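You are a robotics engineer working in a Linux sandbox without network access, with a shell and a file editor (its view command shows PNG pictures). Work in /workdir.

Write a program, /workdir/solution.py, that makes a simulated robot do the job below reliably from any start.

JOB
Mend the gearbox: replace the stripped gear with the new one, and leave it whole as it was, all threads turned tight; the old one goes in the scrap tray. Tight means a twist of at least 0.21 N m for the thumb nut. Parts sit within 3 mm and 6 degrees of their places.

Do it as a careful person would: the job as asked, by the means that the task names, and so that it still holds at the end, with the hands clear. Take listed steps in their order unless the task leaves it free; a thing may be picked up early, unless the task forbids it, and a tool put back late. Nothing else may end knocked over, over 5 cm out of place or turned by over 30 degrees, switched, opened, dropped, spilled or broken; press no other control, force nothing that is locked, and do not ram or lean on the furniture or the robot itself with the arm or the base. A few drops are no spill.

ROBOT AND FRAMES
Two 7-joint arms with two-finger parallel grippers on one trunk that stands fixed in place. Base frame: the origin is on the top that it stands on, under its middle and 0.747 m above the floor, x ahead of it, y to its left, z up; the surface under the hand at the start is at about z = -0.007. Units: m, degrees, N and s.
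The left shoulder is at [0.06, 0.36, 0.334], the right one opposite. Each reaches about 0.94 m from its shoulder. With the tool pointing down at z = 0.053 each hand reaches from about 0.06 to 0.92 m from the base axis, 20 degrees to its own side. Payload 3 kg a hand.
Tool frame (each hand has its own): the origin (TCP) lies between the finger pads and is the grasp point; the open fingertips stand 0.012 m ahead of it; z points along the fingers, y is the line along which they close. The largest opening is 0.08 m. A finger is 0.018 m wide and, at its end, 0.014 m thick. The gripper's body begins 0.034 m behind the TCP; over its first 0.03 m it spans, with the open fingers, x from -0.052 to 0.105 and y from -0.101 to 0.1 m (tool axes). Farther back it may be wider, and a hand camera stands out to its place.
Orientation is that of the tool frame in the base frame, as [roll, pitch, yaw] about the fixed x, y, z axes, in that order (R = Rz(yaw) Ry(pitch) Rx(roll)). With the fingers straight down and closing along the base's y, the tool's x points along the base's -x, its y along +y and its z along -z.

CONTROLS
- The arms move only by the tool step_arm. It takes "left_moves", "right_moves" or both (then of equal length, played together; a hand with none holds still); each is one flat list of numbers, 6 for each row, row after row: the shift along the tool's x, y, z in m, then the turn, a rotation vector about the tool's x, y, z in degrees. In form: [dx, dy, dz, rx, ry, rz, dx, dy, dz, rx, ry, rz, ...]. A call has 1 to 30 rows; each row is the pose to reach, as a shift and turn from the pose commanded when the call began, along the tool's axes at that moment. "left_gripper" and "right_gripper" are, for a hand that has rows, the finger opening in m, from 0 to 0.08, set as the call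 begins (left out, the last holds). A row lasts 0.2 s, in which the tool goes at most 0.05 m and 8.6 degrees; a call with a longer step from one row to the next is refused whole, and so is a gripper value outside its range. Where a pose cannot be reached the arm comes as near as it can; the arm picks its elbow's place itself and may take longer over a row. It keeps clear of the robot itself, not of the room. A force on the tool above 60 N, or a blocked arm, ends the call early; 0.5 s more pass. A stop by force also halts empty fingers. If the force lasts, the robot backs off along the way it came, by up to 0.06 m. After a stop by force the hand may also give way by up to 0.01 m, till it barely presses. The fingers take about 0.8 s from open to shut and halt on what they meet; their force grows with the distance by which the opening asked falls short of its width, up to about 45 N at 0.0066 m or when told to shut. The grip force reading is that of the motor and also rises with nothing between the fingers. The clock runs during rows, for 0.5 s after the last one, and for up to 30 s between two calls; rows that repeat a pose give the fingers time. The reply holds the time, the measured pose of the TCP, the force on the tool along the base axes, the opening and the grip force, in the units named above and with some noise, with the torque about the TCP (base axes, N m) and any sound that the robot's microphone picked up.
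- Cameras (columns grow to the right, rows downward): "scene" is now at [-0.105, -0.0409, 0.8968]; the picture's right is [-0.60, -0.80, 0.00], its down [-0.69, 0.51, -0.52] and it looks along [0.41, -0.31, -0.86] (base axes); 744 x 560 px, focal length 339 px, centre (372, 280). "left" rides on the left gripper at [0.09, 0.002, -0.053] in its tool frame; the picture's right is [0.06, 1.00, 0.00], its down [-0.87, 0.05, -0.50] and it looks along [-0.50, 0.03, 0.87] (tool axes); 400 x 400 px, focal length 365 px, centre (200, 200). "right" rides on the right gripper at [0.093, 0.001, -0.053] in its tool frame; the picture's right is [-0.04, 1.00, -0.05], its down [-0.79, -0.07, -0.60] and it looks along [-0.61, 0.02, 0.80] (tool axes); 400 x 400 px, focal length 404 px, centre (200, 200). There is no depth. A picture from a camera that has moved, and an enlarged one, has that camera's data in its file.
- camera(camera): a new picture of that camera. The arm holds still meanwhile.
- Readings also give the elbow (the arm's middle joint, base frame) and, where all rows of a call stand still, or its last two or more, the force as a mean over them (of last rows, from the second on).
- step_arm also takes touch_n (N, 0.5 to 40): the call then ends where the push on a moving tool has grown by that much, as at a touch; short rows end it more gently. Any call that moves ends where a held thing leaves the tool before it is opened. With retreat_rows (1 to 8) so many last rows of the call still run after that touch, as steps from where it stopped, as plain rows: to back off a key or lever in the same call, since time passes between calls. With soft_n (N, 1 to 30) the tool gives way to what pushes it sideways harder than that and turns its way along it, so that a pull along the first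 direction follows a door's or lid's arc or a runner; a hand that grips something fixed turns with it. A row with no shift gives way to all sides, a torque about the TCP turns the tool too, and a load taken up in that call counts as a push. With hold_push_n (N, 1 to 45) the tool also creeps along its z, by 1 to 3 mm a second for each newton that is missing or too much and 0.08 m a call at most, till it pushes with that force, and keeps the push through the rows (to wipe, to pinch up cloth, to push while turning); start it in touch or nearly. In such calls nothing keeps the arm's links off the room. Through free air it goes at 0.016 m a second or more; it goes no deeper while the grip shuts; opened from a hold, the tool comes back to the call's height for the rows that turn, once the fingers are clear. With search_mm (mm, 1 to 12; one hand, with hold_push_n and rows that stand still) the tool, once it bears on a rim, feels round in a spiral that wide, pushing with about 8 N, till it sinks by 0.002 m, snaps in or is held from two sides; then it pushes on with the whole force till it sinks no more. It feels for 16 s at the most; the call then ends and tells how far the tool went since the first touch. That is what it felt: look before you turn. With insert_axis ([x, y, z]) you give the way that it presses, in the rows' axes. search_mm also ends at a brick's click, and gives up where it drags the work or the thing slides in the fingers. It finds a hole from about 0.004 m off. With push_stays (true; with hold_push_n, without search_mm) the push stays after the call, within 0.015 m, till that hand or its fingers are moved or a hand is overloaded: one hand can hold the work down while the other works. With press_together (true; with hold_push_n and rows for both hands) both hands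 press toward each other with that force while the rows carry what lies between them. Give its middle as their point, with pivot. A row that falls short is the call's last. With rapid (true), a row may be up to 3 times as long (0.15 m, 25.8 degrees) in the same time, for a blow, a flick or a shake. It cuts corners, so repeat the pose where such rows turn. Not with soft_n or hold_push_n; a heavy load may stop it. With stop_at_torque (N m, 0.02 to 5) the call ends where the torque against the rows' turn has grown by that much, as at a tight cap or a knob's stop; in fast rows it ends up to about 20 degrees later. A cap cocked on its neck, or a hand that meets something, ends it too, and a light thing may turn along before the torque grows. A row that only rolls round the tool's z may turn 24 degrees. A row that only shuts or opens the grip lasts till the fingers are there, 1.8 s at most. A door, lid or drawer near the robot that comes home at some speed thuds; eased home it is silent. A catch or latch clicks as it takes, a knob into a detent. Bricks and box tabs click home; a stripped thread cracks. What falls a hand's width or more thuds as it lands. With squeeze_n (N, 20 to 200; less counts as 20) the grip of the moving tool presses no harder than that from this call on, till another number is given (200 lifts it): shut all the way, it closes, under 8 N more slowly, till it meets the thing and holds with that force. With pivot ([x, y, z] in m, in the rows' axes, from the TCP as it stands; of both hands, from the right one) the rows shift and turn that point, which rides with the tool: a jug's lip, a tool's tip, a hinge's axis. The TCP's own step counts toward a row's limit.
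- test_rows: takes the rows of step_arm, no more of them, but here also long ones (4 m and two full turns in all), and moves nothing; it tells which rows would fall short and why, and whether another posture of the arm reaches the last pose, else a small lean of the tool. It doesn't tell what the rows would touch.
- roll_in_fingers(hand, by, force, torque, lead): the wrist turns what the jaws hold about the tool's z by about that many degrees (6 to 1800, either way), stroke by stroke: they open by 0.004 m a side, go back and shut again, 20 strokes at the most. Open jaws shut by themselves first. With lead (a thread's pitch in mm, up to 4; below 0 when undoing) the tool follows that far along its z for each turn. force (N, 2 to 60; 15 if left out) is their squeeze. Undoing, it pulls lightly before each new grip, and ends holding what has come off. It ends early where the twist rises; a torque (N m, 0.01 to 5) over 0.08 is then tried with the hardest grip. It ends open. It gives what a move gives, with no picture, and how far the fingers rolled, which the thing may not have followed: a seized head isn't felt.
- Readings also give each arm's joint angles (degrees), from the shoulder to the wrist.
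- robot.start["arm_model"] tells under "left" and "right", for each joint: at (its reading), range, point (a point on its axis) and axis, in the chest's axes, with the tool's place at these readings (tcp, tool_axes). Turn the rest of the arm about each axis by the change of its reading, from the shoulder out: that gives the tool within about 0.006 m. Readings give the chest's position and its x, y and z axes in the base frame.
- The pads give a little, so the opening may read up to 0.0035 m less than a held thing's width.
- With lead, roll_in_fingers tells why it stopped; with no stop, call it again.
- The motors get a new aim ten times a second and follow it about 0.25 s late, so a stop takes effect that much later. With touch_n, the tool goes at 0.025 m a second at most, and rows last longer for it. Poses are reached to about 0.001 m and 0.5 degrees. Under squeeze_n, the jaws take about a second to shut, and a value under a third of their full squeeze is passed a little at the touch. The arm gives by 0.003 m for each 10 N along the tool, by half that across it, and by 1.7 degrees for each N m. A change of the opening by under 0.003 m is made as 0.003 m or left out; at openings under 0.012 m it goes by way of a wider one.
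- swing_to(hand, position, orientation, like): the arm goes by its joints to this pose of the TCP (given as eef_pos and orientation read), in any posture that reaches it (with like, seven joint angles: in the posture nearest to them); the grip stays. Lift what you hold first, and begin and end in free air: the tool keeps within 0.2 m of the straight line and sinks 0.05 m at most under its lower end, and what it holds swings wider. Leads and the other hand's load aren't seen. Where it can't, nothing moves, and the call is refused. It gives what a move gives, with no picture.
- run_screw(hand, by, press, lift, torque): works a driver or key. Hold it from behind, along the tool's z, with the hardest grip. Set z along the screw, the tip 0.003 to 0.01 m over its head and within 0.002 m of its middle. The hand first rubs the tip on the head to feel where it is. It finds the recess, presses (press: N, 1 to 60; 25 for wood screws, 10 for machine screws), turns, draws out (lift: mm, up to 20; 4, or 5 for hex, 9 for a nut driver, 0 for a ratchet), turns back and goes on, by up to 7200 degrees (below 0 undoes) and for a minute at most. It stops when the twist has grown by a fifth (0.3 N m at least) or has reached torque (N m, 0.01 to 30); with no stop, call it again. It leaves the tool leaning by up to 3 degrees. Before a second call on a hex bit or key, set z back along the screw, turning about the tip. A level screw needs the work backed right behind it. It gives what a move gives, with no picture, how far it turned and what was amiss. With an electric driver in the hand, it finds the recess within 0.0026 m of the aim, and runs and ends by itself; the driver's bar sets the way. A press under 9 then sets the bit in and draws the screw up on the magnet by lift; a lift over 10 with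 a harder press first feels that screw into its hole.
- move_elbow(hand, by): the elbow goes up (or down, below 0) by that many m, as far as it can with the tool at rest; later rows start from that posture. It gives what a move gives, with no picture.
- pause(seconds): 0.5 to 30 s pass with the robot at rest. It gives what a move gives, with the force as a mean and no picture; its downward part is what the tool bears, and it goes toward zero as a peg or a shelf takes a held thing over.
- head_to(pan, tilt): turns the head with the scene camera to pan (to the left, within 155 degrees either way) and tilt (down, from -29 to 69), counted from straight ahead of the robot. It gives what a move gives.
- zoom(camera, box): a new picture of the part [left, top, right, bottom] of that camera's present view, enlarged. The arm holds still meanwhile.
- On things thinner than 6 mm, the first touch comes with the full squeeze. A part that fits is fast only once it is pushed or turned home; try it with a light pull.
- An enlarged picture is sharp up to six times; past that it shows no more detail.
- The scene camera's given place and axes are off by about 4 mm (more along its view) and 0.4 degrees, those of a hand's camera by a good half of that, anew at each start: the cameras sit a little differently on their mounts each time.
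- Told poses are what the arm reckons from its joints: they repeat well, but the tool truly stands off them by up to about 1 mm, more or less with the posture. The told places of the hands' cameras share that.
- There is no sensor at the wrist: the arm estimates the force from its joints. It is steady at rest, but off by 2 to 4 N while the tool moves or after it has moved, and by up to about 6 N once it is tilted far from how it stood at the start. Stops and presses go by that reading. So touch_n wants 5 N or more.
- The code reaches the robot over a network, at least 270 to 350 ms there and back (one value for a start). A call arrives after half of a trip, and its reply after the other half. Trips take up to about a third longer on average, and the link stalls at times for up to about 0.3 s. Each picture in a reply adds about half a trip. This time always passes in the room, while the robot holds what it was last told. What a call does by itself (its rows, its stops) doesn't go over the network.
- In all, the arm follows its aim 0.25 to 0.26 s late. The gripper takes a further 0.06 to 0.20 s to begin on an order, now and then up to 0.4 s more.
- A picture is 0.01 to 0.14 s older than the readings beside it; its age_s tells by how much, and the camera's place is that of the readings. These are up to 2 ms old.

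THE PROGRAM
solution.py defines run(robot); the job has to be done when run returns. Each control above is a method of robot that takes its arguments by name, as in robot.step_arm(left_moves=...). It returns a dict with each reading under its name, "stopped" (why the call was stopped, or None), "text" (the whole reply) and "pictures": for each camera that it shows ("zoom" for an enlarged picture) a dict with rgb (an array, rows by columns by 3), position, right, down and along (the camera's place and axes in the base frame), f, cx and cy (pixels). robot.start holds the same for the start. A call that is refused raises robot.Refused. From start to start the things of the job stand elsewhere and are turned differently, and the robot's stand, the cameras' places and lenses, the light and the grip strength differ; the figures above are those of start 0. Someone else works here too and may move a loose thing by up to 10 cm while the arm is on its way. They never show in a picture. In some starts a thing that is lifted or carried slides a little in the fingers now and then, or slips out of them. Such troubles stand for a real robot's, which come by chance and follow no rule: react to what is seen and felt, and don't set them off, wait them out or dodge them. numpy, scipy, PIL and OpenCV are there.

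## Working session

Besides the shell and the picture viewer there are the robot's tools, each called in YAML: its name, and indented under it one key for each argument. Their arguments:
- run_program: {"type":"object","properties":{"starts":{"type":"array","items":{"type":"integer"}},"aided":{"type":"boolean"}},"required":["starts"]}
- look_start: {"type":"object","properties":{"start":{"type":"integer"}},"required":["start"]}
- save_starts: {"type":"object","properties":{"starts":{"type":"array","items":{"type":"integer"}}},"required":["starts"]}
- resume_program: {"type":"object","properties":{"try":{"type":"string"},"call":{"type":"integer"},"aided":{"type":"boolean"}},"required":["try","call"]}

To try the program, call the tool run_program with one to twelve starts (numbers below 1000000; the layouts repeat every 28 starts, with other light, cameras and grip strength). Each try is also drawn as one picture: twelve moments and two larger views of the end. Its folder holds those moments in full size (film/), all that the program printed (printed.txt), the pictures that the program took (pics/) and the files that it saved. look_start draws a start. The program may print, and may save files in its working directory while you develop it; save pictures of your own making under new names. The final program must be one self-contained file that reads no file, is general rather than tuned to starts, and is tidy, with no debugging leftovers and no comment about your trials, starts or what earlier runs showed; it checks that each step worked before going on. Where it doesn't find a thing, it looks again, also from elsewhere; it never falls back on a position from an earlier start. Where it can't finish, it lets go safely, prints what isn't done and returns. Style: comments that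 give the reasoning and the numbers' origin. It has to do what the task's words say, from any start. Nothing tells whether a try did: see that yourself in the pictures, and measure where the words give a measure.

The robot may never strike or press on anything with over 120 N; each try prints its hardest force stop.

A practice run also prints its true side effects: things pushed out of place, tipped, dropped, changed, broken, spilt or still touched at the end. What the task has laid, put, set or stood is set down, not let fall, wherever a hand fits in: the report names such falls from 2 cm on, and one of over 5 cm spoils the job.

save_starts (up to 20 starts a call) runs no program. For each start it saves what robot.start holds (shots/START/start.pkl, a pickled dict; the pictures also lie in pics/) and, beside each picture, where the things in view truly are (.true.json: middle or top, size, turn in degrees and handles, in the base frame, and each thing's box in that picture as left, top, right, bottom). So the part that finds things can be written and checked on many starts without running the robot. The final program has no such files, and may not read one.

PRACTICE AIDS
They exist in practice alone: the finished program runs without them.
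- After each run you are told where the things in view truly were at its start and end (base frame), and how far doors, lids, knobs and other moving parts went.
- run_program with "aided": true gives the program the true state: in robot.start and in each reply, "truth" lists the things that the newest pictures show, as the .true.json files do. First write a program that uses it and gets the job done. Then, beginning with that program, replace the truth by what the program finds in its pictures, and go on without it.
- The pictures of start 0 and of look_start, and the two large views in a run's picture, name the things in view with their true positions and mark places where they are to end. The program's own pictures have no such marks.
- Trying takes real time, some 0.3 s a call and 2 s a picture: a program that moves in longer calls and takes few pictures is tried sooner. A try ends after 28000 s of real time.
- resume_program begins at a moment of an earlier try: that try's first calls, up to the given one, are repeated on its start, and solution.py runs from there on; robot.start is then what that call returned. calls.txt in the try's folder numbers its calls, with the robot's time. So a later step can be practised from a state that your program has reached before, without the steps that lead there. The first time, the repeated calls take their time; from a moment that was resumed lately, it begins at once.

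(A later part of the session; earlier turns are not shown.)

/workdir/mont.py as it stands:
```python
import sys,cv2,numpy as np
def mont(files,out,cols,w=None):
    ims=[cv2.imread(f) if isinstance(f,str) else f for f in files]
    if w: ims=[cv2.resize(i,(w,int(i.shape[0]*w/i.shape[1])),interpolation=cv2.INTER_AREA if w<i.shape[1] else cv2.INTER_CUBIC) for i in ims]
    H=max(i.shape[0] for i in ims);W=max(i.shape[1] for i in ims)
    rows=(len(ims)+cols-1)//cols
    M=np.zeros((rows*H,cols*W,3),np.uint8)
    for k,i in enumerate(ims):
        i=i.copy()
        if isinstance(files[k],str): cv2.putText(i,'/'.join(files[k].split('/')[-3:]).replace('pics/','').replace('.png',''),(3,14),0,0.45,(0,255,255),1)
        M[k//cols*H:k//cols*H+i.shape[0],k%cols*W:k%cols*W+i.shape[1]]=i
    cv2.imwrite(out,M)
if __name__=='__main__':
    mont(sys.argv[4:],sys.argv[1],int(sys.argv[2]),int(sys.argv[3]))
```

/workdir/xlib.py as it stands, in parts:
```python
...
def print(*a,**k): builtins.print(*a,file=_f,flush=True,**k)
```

View /workdir/v/a.png

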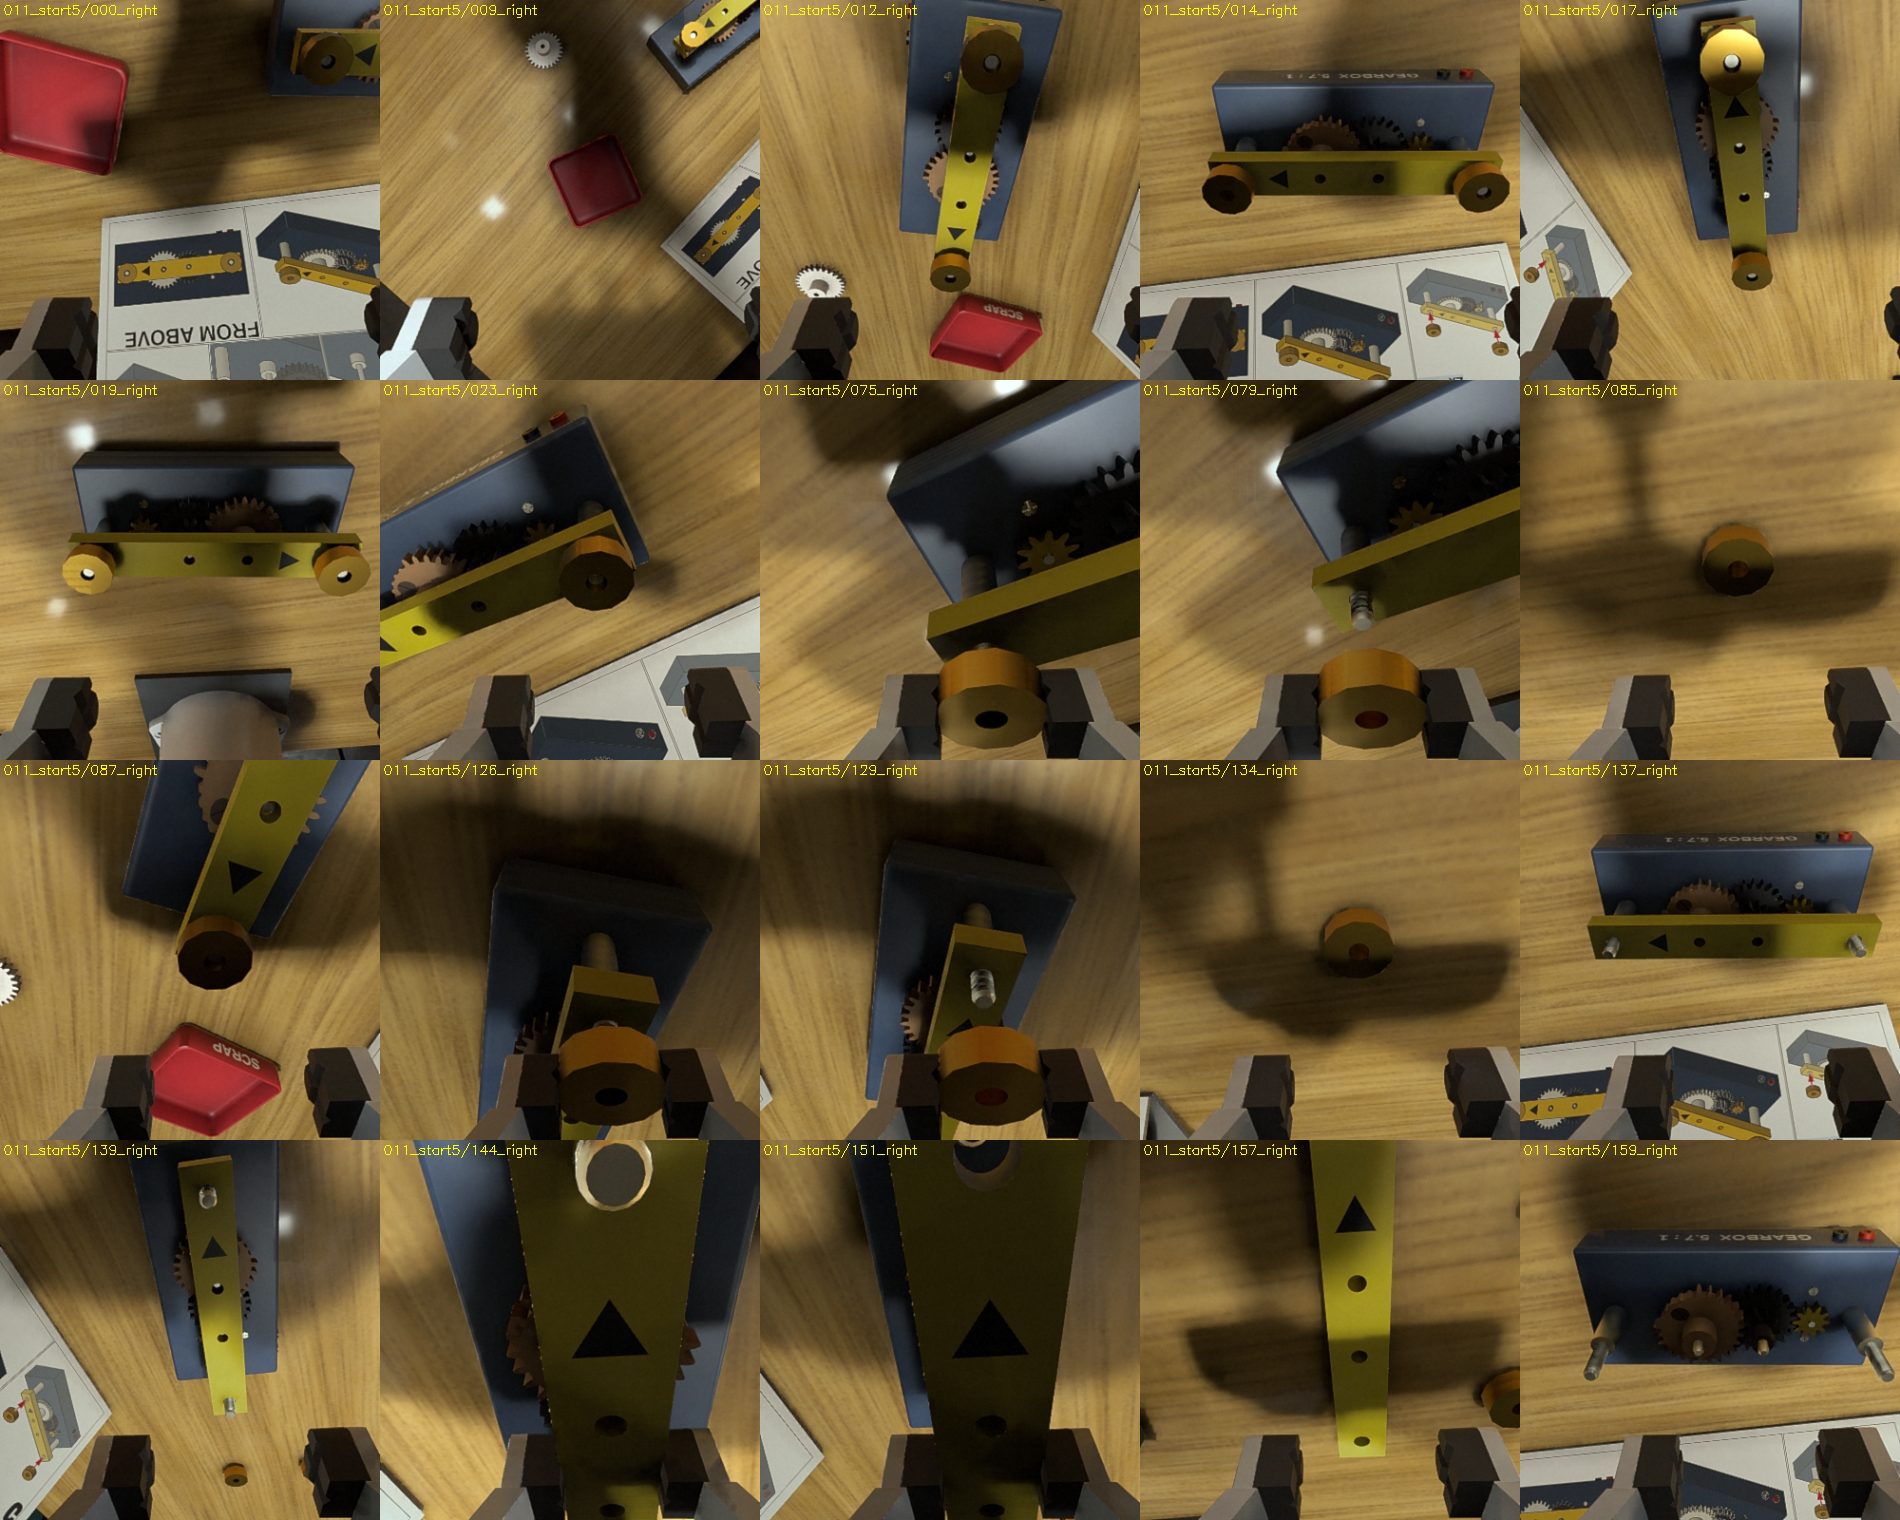

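View /workdir/v/b.png

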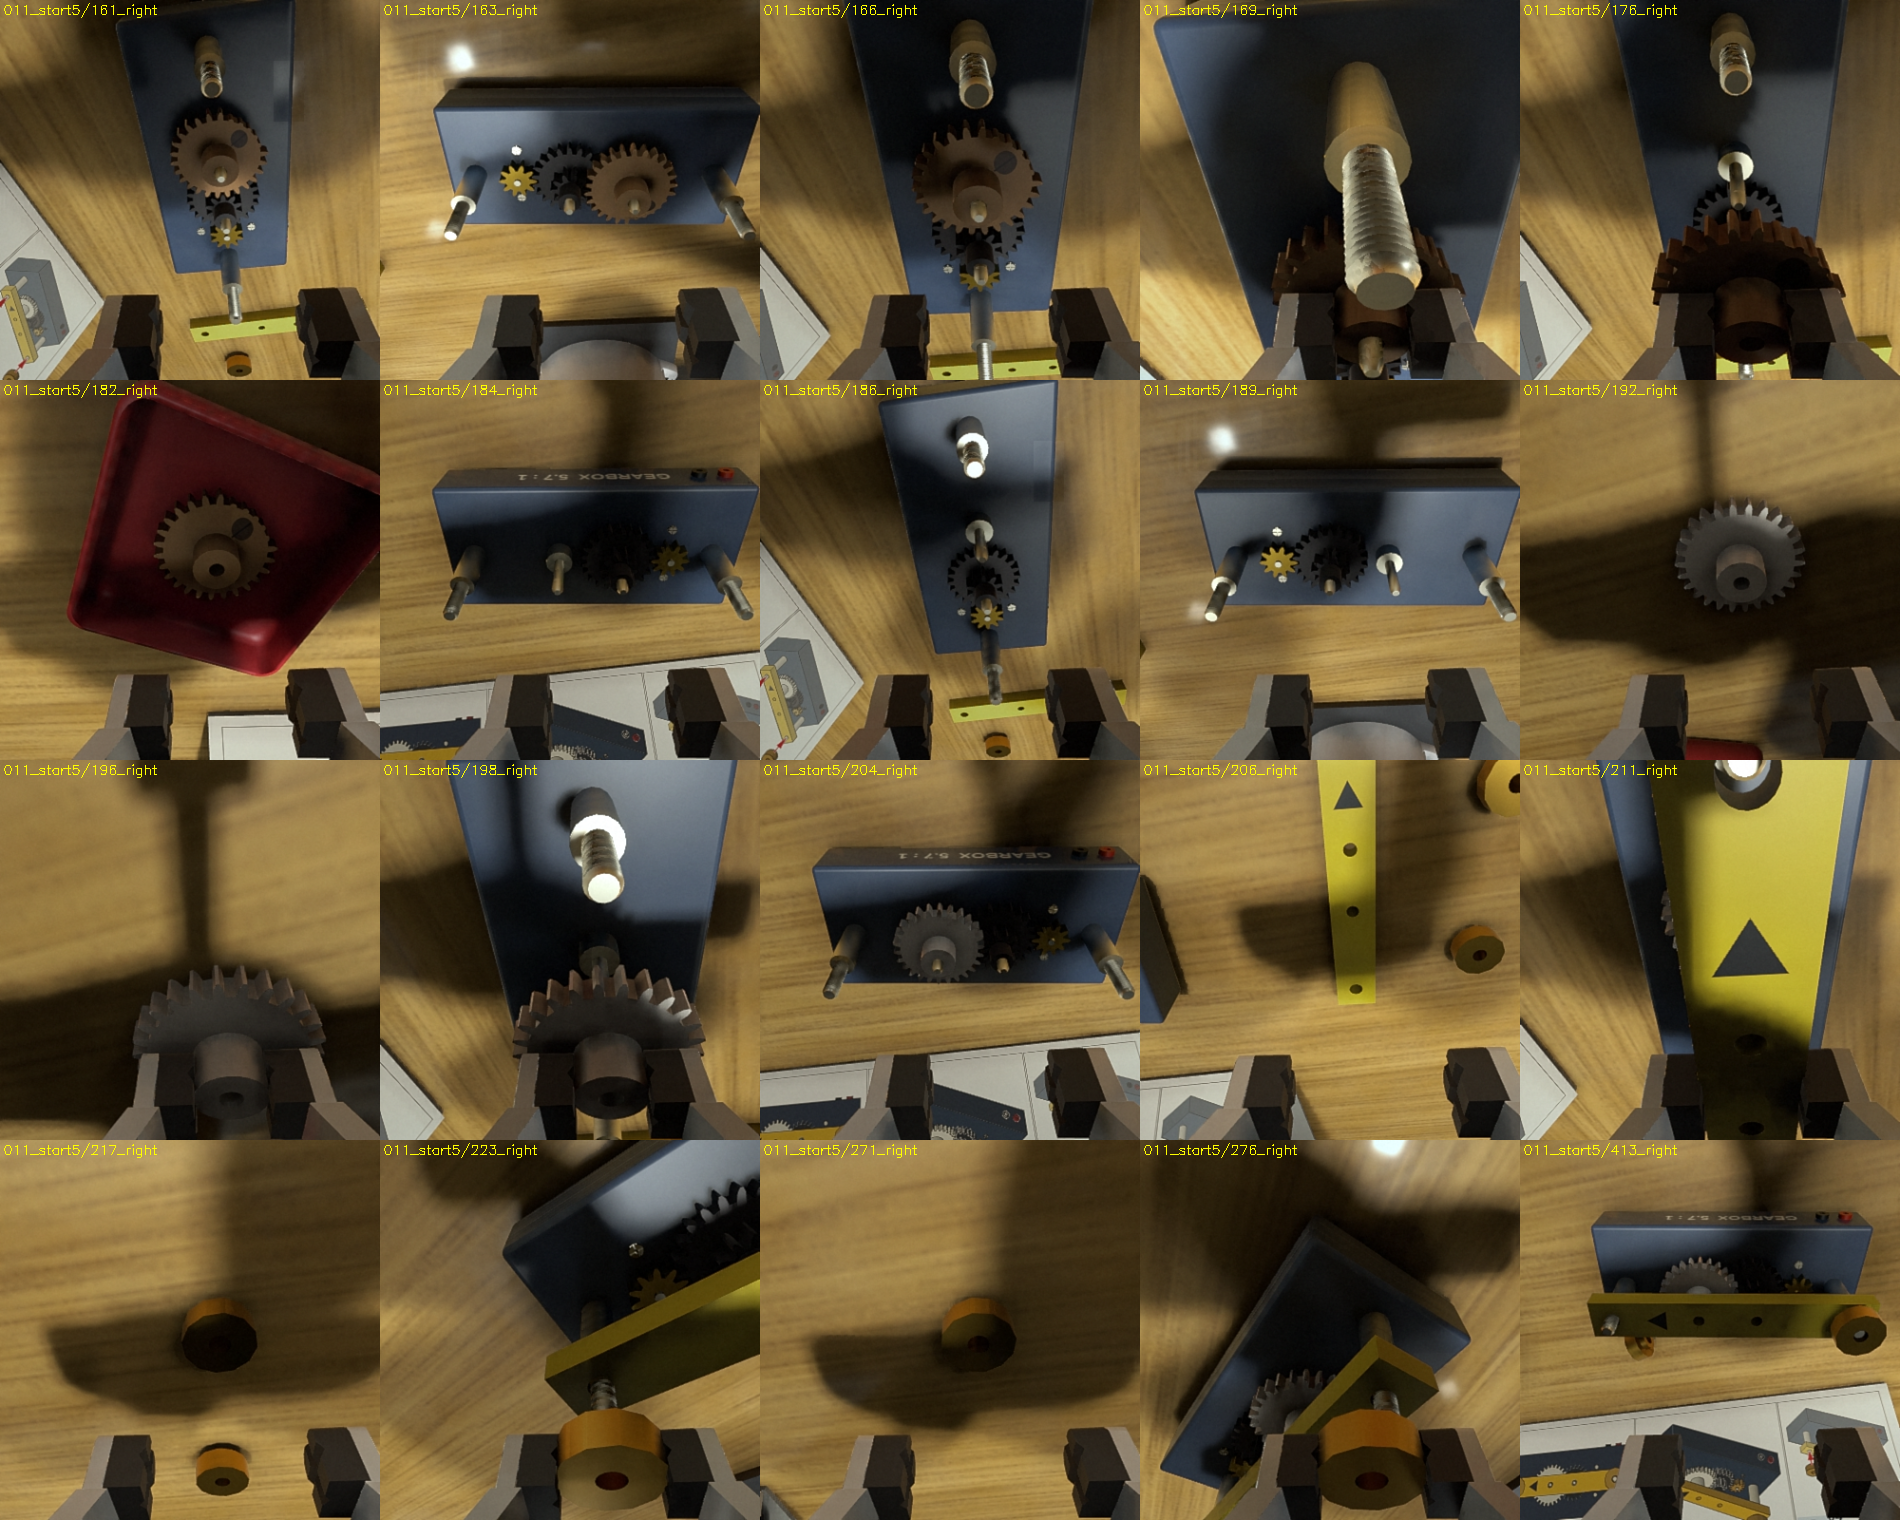

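```bash
cd /workdir && cat > lay.py <<'E'
import json,glob,os,pickle,numpy as np
def layouts():
    L={}
    for d in glob.glob('/workdir/shots/*'):
        n=int(os.path.basename(d)); S=L.setdefault(n%28,{})
        for c in ['scene','left','right']:
            for t in json.load(open(f'{d}/pics/000_{c}.true.json'))['things']:
                if 'centre' in t and 'size' in t:
                    if not any(k[0]==t['name'] and np.hypot(k[1]-t['centre'][0],k[2]-t['centre'][1])<0.02 for k in S): S[(t['name'],*t['centre'][:2])]=t
    return {k:list(v.values()) for k,v in sorted(L.items())}
if __name__=='__main__':
    import cv2
    from mont import mont
    ims=[]
    for n,T in layouts().items():
        im=np.full((250,380,3),255,np.uint8); s=210
        P=lambda x,y:(int(170-y*s),int(225-x*s))
        for y in(0.36,-0.36):
            cv2.circle(im,P(0.06,y),int(0.08*s),(120,120,120),-1)
            for r in(0.305,0.777): cv2.circle(im,P(0.06,y),int(r*s),(200,200,200),1)
        for t in T:
            col={'gearbox housing':(150,50,0),'new gear':(0,170,0),'scrap tray':(0,0,255),'gearbox leaflet':(0,0,0),'stripped gear':(0,100,200)}.get(t['name'])
            if t['name'] in('step gear','gear bridge','thumb nut','motor pinion'): continue
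            col=col or (200,0,200)
            a=np.radians(t.get('yaw',0)); u=np.array([np.cos(a),np.sin(a)]); v=np.array([-u[1],u[0]])
            cv2.polylines(im,[np.array([P(*(t['centre'][:2]+i*u*t['size'][0]/2+j*v*t['size'][1]/2)) for i,j in((1,1),(1,-1),(-1,-1),(-1,1))])],True,col,1)
        cv2.putText(im,str(n),(5,20),0,0.7,(0,0,0),2); cv2.rectangle(im,(0,0),(379,249),(0,0,0))
        ims.append(im)
    mont(ims,'v/a.png',5)
    print(sorted({(t['name'],round(t['size'][2],2)) for T in layouts().values() for t in T if 'gear' not in t['name'] and 'nut' not in t['name']}))
E
python3 lay.py
```

```text
[('control board', 0.02), ('junior robot leaflet', 0.27), ('motor clip', 0.03), ('scrap tray', 0.03), ('wheel motor', 0.04), ('wheel motor', 0.05)]
```

View /workdir/v/a.png

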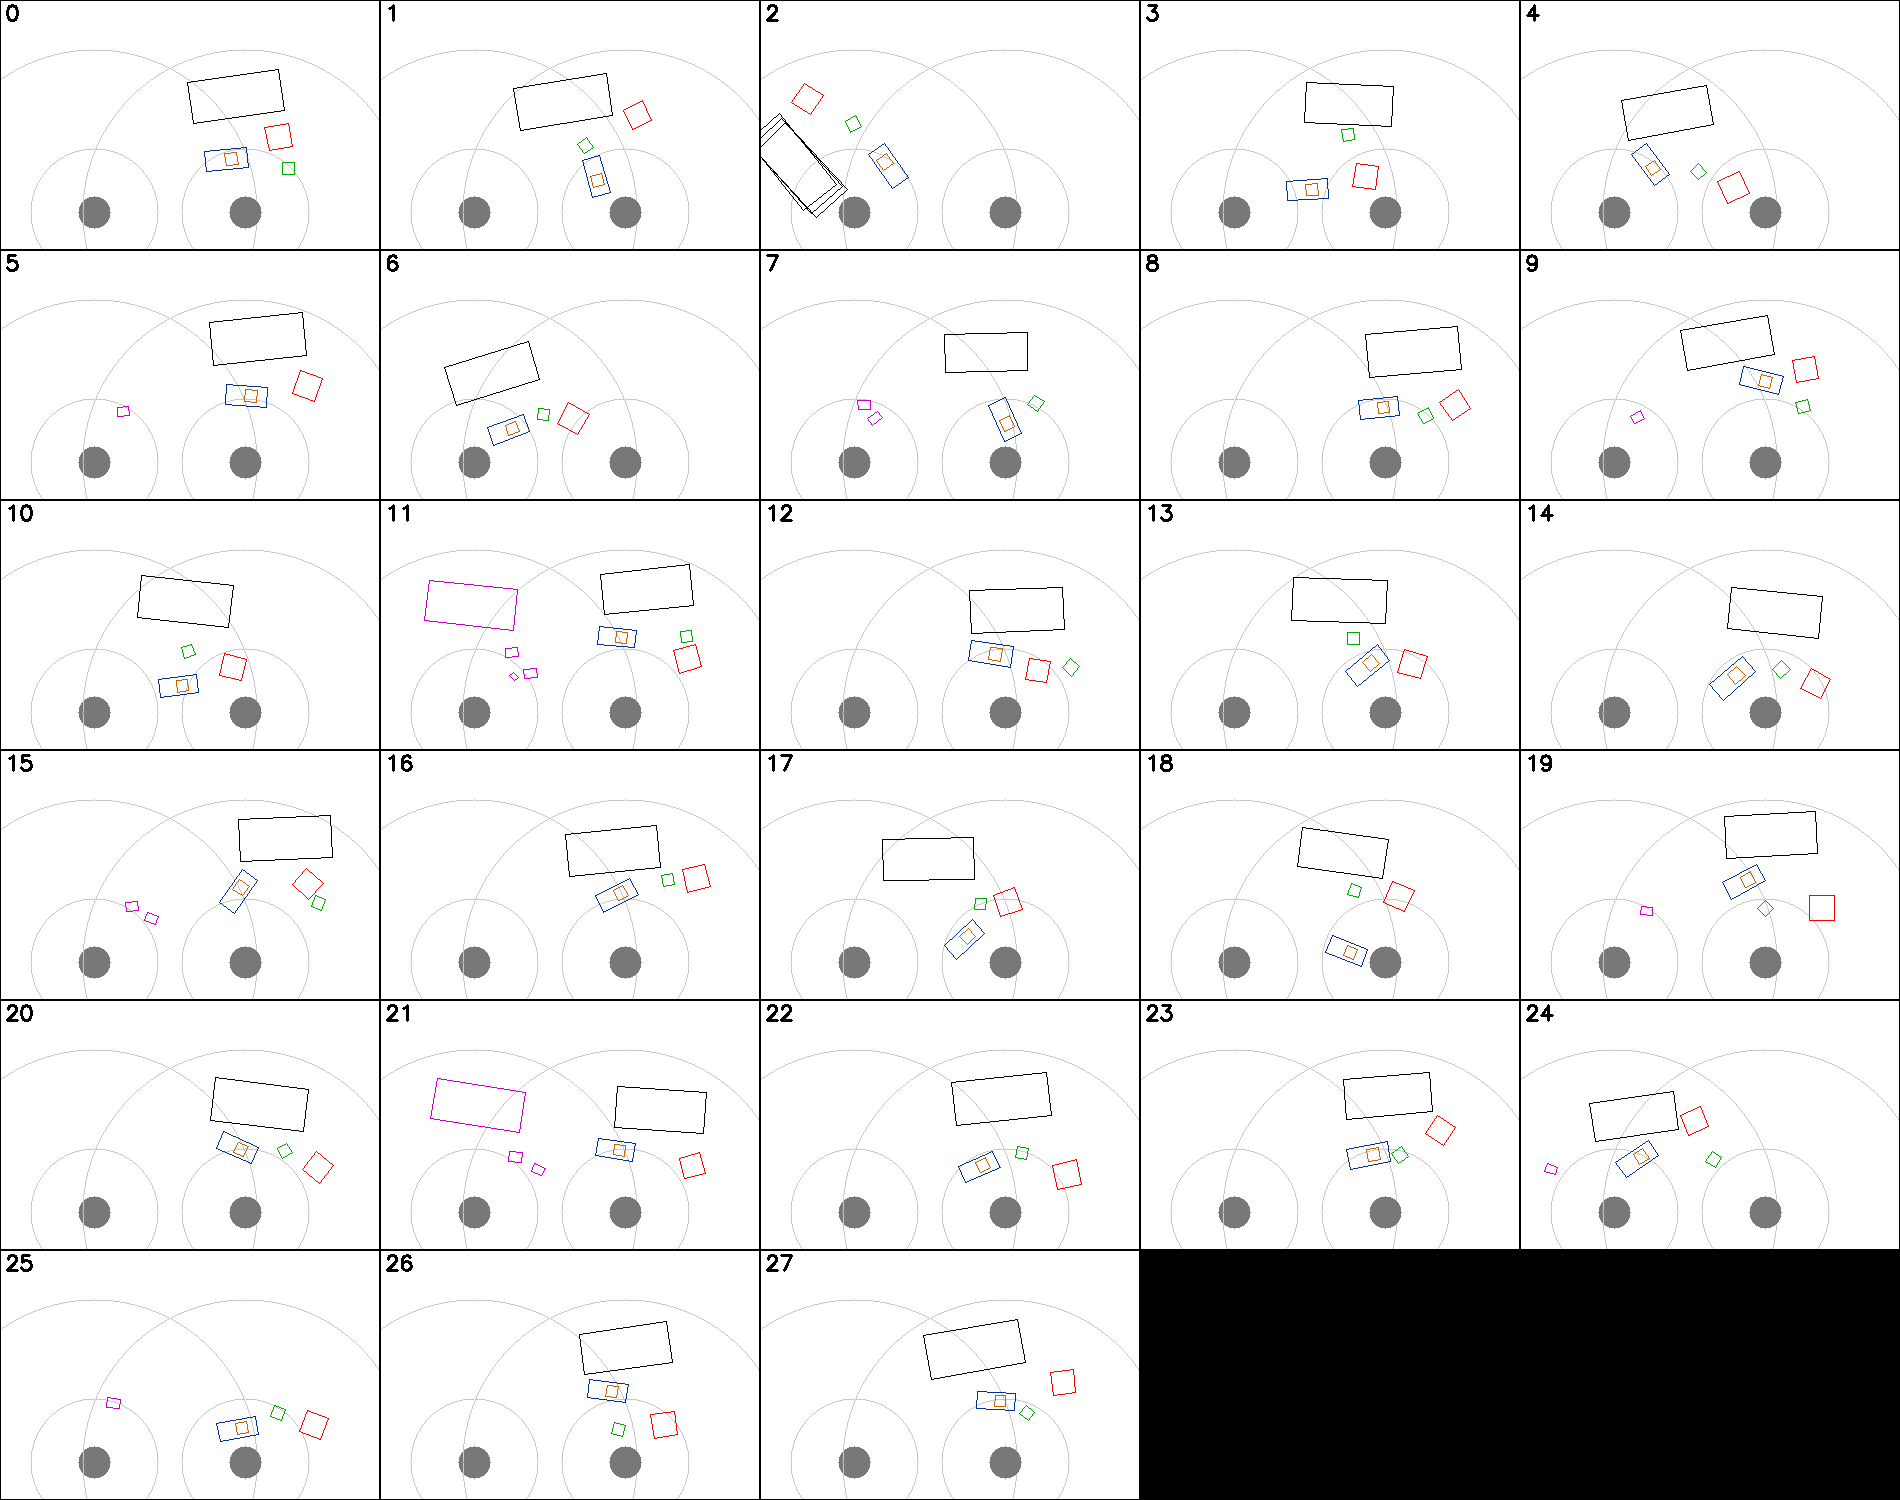

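```bash
cd /workdir && python3 -c "
import pickle,numpy as np
np.set_printoptions(precision=4,suppress=True,linewidth=200)
d=pickle.load(open('shots/24/start.pkl','rb'))
for s in('left','right'):
    m=d['arm_model'][s]
    for k in m: print(s,k,str(m[k]).replace(' ',''))
print([k for k in d])
"; cat e6.py; cut -c1-420 runs/012_start24/trace.txt | tail -12
```

```text
left at [-14.15,-20.01,1.31,152.1,0.54,48.1,-13.46]
left range [[-164.0,164.0],[-99.0,99.0],[-164.0,164.0],[6.0,174.0],[-164.0,164.0],[-33.0,179.0],[-209.0,119.0]]
left point [[0.06,0.36,0.0],[0.06,0.36,0.0],[-0.0448,0.3336,0.297],[0.0308,0.3507,0.3252],[0.3621,0.4283,0.129],[0.3621,0.4283,0.129],[0.4473,0.4485,0.0217]]
left axis [[0.0,0.0,-1.0],[-0.2445,0.9697,0.0],[0.3318,0.0836,-0.9396],[-0.2236,0.9747,0.0078],[-0.7221,-0.171,0.6703],[-0.2297,0.9733,0.0008],[0.0035,0.0,1.0]]
left slides [False,False,False,False,False,False,False]
left tcp [0.447,0.4485,-0.0783]
left tool_axes [[-1.0,0.0031,0.0035],[0.0031,1.0,0.0],[-0.0035,0.0,-1.0]]
right at [32.23,14.67,6.12,107.67,-1.9,57.76,39.26]
right range [[-164.0,164.0],[-99.0,99.0],[-164.0,164.0],[6.0,174.0],[-164.0,164.0],[-33.0,179.0],[-209.0,119.0]]
right point [[0.06,-0.36,0.0],[0.06,-0.36,0.0],[0.1277,-0.3173,0.3057],[0.1901,-0.2676,0.285],[0.4778,-0.0369,0.1498],[0.4778,-0.0369,0.1498],[0.5461,0.0186,0.0428]]
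right axis [[0.0,0.0,1.0],[-0.5334,0.8459,0.0],[0.2142,0.1351,0.9674],[-0.6175,0.7861,0.027],[0.6561,0.5337,-0.5336],[-0.6316,0.7753,-0.001],[0.0005,-0.0008,-1.0]]
right slides [False,False,False,False,False,False,False]
right tcp [0.5462,0.0185,-0.0572]
right tool_axes [[-1.0,0.0017,-0.0005],[0.0017,1.0,-0.0008],[0.0005,-0.0008,-1.0]]
['stopped', 'text', 't', 'left_eef_pos', 'left_orientation', 'left_ft_force', 'left_ft_torque', 'left_opening', 'left_grasp_force', 'left_joint angles', 'left_elbow', 'right_eef_pos', 'right_orientation', 'right_ft_force', 'right_ft_torque', 'right_opening', 'right_grasp_force', 'right_joint angles', 'right_elbow', 'chest position', 'chest axes', 'head pan, tilt', 'pictures', 'arm_model']
def run(robot):
    robot=Spy(robot); rd=dict(robot.start)
    A=Arm(robot,'right',rd); L=Arm(robot,'left',rd)
    def travel(a,p,roll,lean=0,over=0,grip=None):
        s=a.stance(); z=max(over,s[0][2],p[2])
        w=[s,(at(s[0],z),s[1],s[2]),(at(p,z),roll,lean),(p,roll,lean)]
        a.follow([x for i in range(3) for x in a.arc(w[i],w[i+1])],grip)
    P=lambda r,z: at(A.shoulder[:2]+r*unit(10),z)
    def test(poses):
        rows=[np.r_[A.aim_R.T@(p-A.aim_p),Rotation.from_matrix(A.aim_R.T@R).as_rotvec(degrees=True)] for p,R in poses]
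        r=robot.test_rows(right_moves=np.ravel(rows).tolist()); return r
    def st(tag): log(tag,A.radius(A.p),A.p[2],A.reading('orientation'),A.reading('joint angles'),A.reading('elbow'),[l for l in rd['text'].split('\n') if not l.startswith(('t:','left_','right_','right joints'))])
    travel(A,P(0.36,0.09),0)
    r=test([(P(r,0.09),A.aim_R) for r in np.arange(0.34,0.11,-0.02)]); log(r['text'],[k for k in r.keys()][:4])
    for r in (0.3,0.28,0.26,0.24,0.22,0.2,0.18,0.16):
        A.line(P(r,0.09),A.axes(P(r,.09),0),step=0.005); st('r%.2f'%r)
    A.line(P(0.25,0.09),step=0.005);st('back')
    A.spin(90);st('spin');A.spin(90);st('spin');A.spin(-180);st('spin');A.spin(-90);st('spin');A.spin(90)
    A.line(P(0.25,0.25),step=0.02);st('up')
    A.line(P(0.45,0.25),step=0.02);st('out')
    for r in (0.22,0.18,0.15):
        try:
            p=P(r,0.12); x=robot.swing_to(hand='right',position=list(p),orientation=list(Rotation.from_matrix(A.axes(p,180)).as_euler('xyz',degrees=True))); rd.update(x); A.resync(1); st('swing%.2f'%r)
        except robot.Refused as e: pass
10 17.7 step_arm {'right_moves':(4,[0.02,0.0,-0.0,-0.0,0.0,-0.0])} [0.3101,-0.3157,0.0901] [-180.0,0.0,-170.1] [-1.4,0.3,0.1] [0.02,-0.08,0.05] 0.08 0.0 [-49.0,-56.9,92.0,173.7,87.9,57.0,-51.4] []
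11 22.2 step_arm {'right_moves':(18,[-0.09,-0.0,0.0,0.0,0.0,0.0])} [0.3984,-0.3002,0.0897] [-180.0,0.0,-170.1] [-2.5,-1.3,1.0] [0.11,-0.25,0.11] 0.08 0.0 [-69.1,-54.4,97.3,158.4,81.6,54.6,-52.4] []
12 23.9 step_arm {'right_moves':(4,[0.0,0.0,0.0,-0.0,0.0,-90.0])} [0.3989,-0.3,0.0901] [179.9,0.0,-79.7] [-0.2,-1.1,0.9] [0.18,-0.09,-0.04] 0.08 0.1 [-70.1,-48.0,97.5,158.6,78.2,48.9,-141.5] []
13 25.8 step_arm {'right_moves':(4,[0.0,0.0,0.0,-0.0,-0.0,-90.0])} [0.3991,-0.2999,0.0898] [180.0,-0.1,10.3] [-0.1,-0.8,-0.4] [0.04,0.03,0.11] 0.08 0.1 [-78.9,-12.3,99.4,163.4,40.7,18.8,-208.8] []
14 28.3 step_arm {'right_moves':(8,[0.0,0.0,0.0,-0.0,-0.0,179.99])} [0.3992,-0.2998,0.0899] [180.0,0.2,-170.4] [0.0,1.5,1.4] [-0.09,0.05,0.18] 0.08 0.1 [-70.8,-43.4,97.9,158.9,76.0,44.4,-50.1] []
15 29.9 step_arm {'right_moves':(4,[0.0,0.0,0.0,-0.0,-0.0,90.0])} [0.399,-0.2999,0.0902] [179.7,0.1,99.4] [-0.7,-0.9,0.9] [0.13,-0.02,0.1] 0.08 0.0 [-69.2,-51.9,97.4,158.6,80.6,52.1,38.5] []
16 31.6 step_arm {'right_moves':(4,[0.0,0.0,0.0,0.0,0.0,-90.0])} [0.3991,-0.2997,0.0903] [179.7,-0.1,-169.6] [-0.4,0.4,0.3] [-0.08,-0.03,0.05] 0.08 0.0 [-70.9,-43.3,97.7,158.8,75.6,44.9,-50.8] []
17 34.2 step_arm {'right_moves':(9,[-0.0,-0.0,-0.16,0.0,0.0,0.0])} [0.3987,-0.3005,0.2505] [179.8,0.1,-170.1] [-0.6,-0.7,0.3] [0.06,-0.13,0.0] 0.08 0.0 [-50.4,-56.8,60.4,157.2,51.0,70.0,-39.4] []
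18 37.3 step_arm {'right_moves':(11,[-0.2,-0.0,0.0,0.0,0.0,0.0])} [0.5965,-0.2652,0.2496] [179.7,-0.2,-170.1] [-0.6,-0.4,0.5] [0.08,-0.1,0.0] 0.08 0.1 [-91.6,-41.8,92.8,121.7,47.3,65.5,-32.1] []
19 40.7 swing_to {'hand':'right','position':[np.float64(0.27675770566268576),np.float64(-0.3216974009132753),np.float64(0.12)],'orientation':[np.float64(180.0),np.float64(2.5444437451708134e-14),np.float64(10.000000000000002)]} [0.2763,-0.3216,0.1206] [179.9,0.1,10.0] [0.4,-0.8,0.2] [0.39,-0.02,0.03] 0.08 0.1 [-75.6,20.3,99.7,162.2,134.9,-29.0,56.0] []
20 46.0 swing_to {'hand':'right','position':[np.float64(0.23736539554219743),np.float64(-0.32864332801995255),np.float64(0.12)],'orientation':[np.float64(180.0),np.float64(2.5444437451708134e-14),np.float64(9.99999999999999)]} [0.2379,-0.3291,0.1198] [179.9,0.1,9.8] [-1.5,-0.8,1.6] [0.11,-0.25,0.09] 0.08 0.0 [67.9,-8.9,-50.1,165.1,161.1,-21.9,26.1] []
21 54.6 swing_to {'hand':'right','position':[np.float64(0.20782116295183117),np.float64(-0.33385277334996044),np.float64(0.12)],'orientation':[np.float64(180.0),np.float64(2.5444437451708134e-14),np.float64(10.000000000000002)]} [0.2081,-0.3339,0.1198] [-180.0,0.0,9.9] [-0.3,0.7,0.6] [-0.06,0.08,0.13] 0.08 0.2 [-32.2,-12.4,32.9,170.6,-161.0,-21.0,-27.6] []
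```

```bash
cd /workdir && python3 mont.py v/a.png 3 640 runs/011_start{5,9,11,16,24}/pics/00[5-9]_scene.png shots/2/pics/000_scene.png
```

```text
(no output)
```

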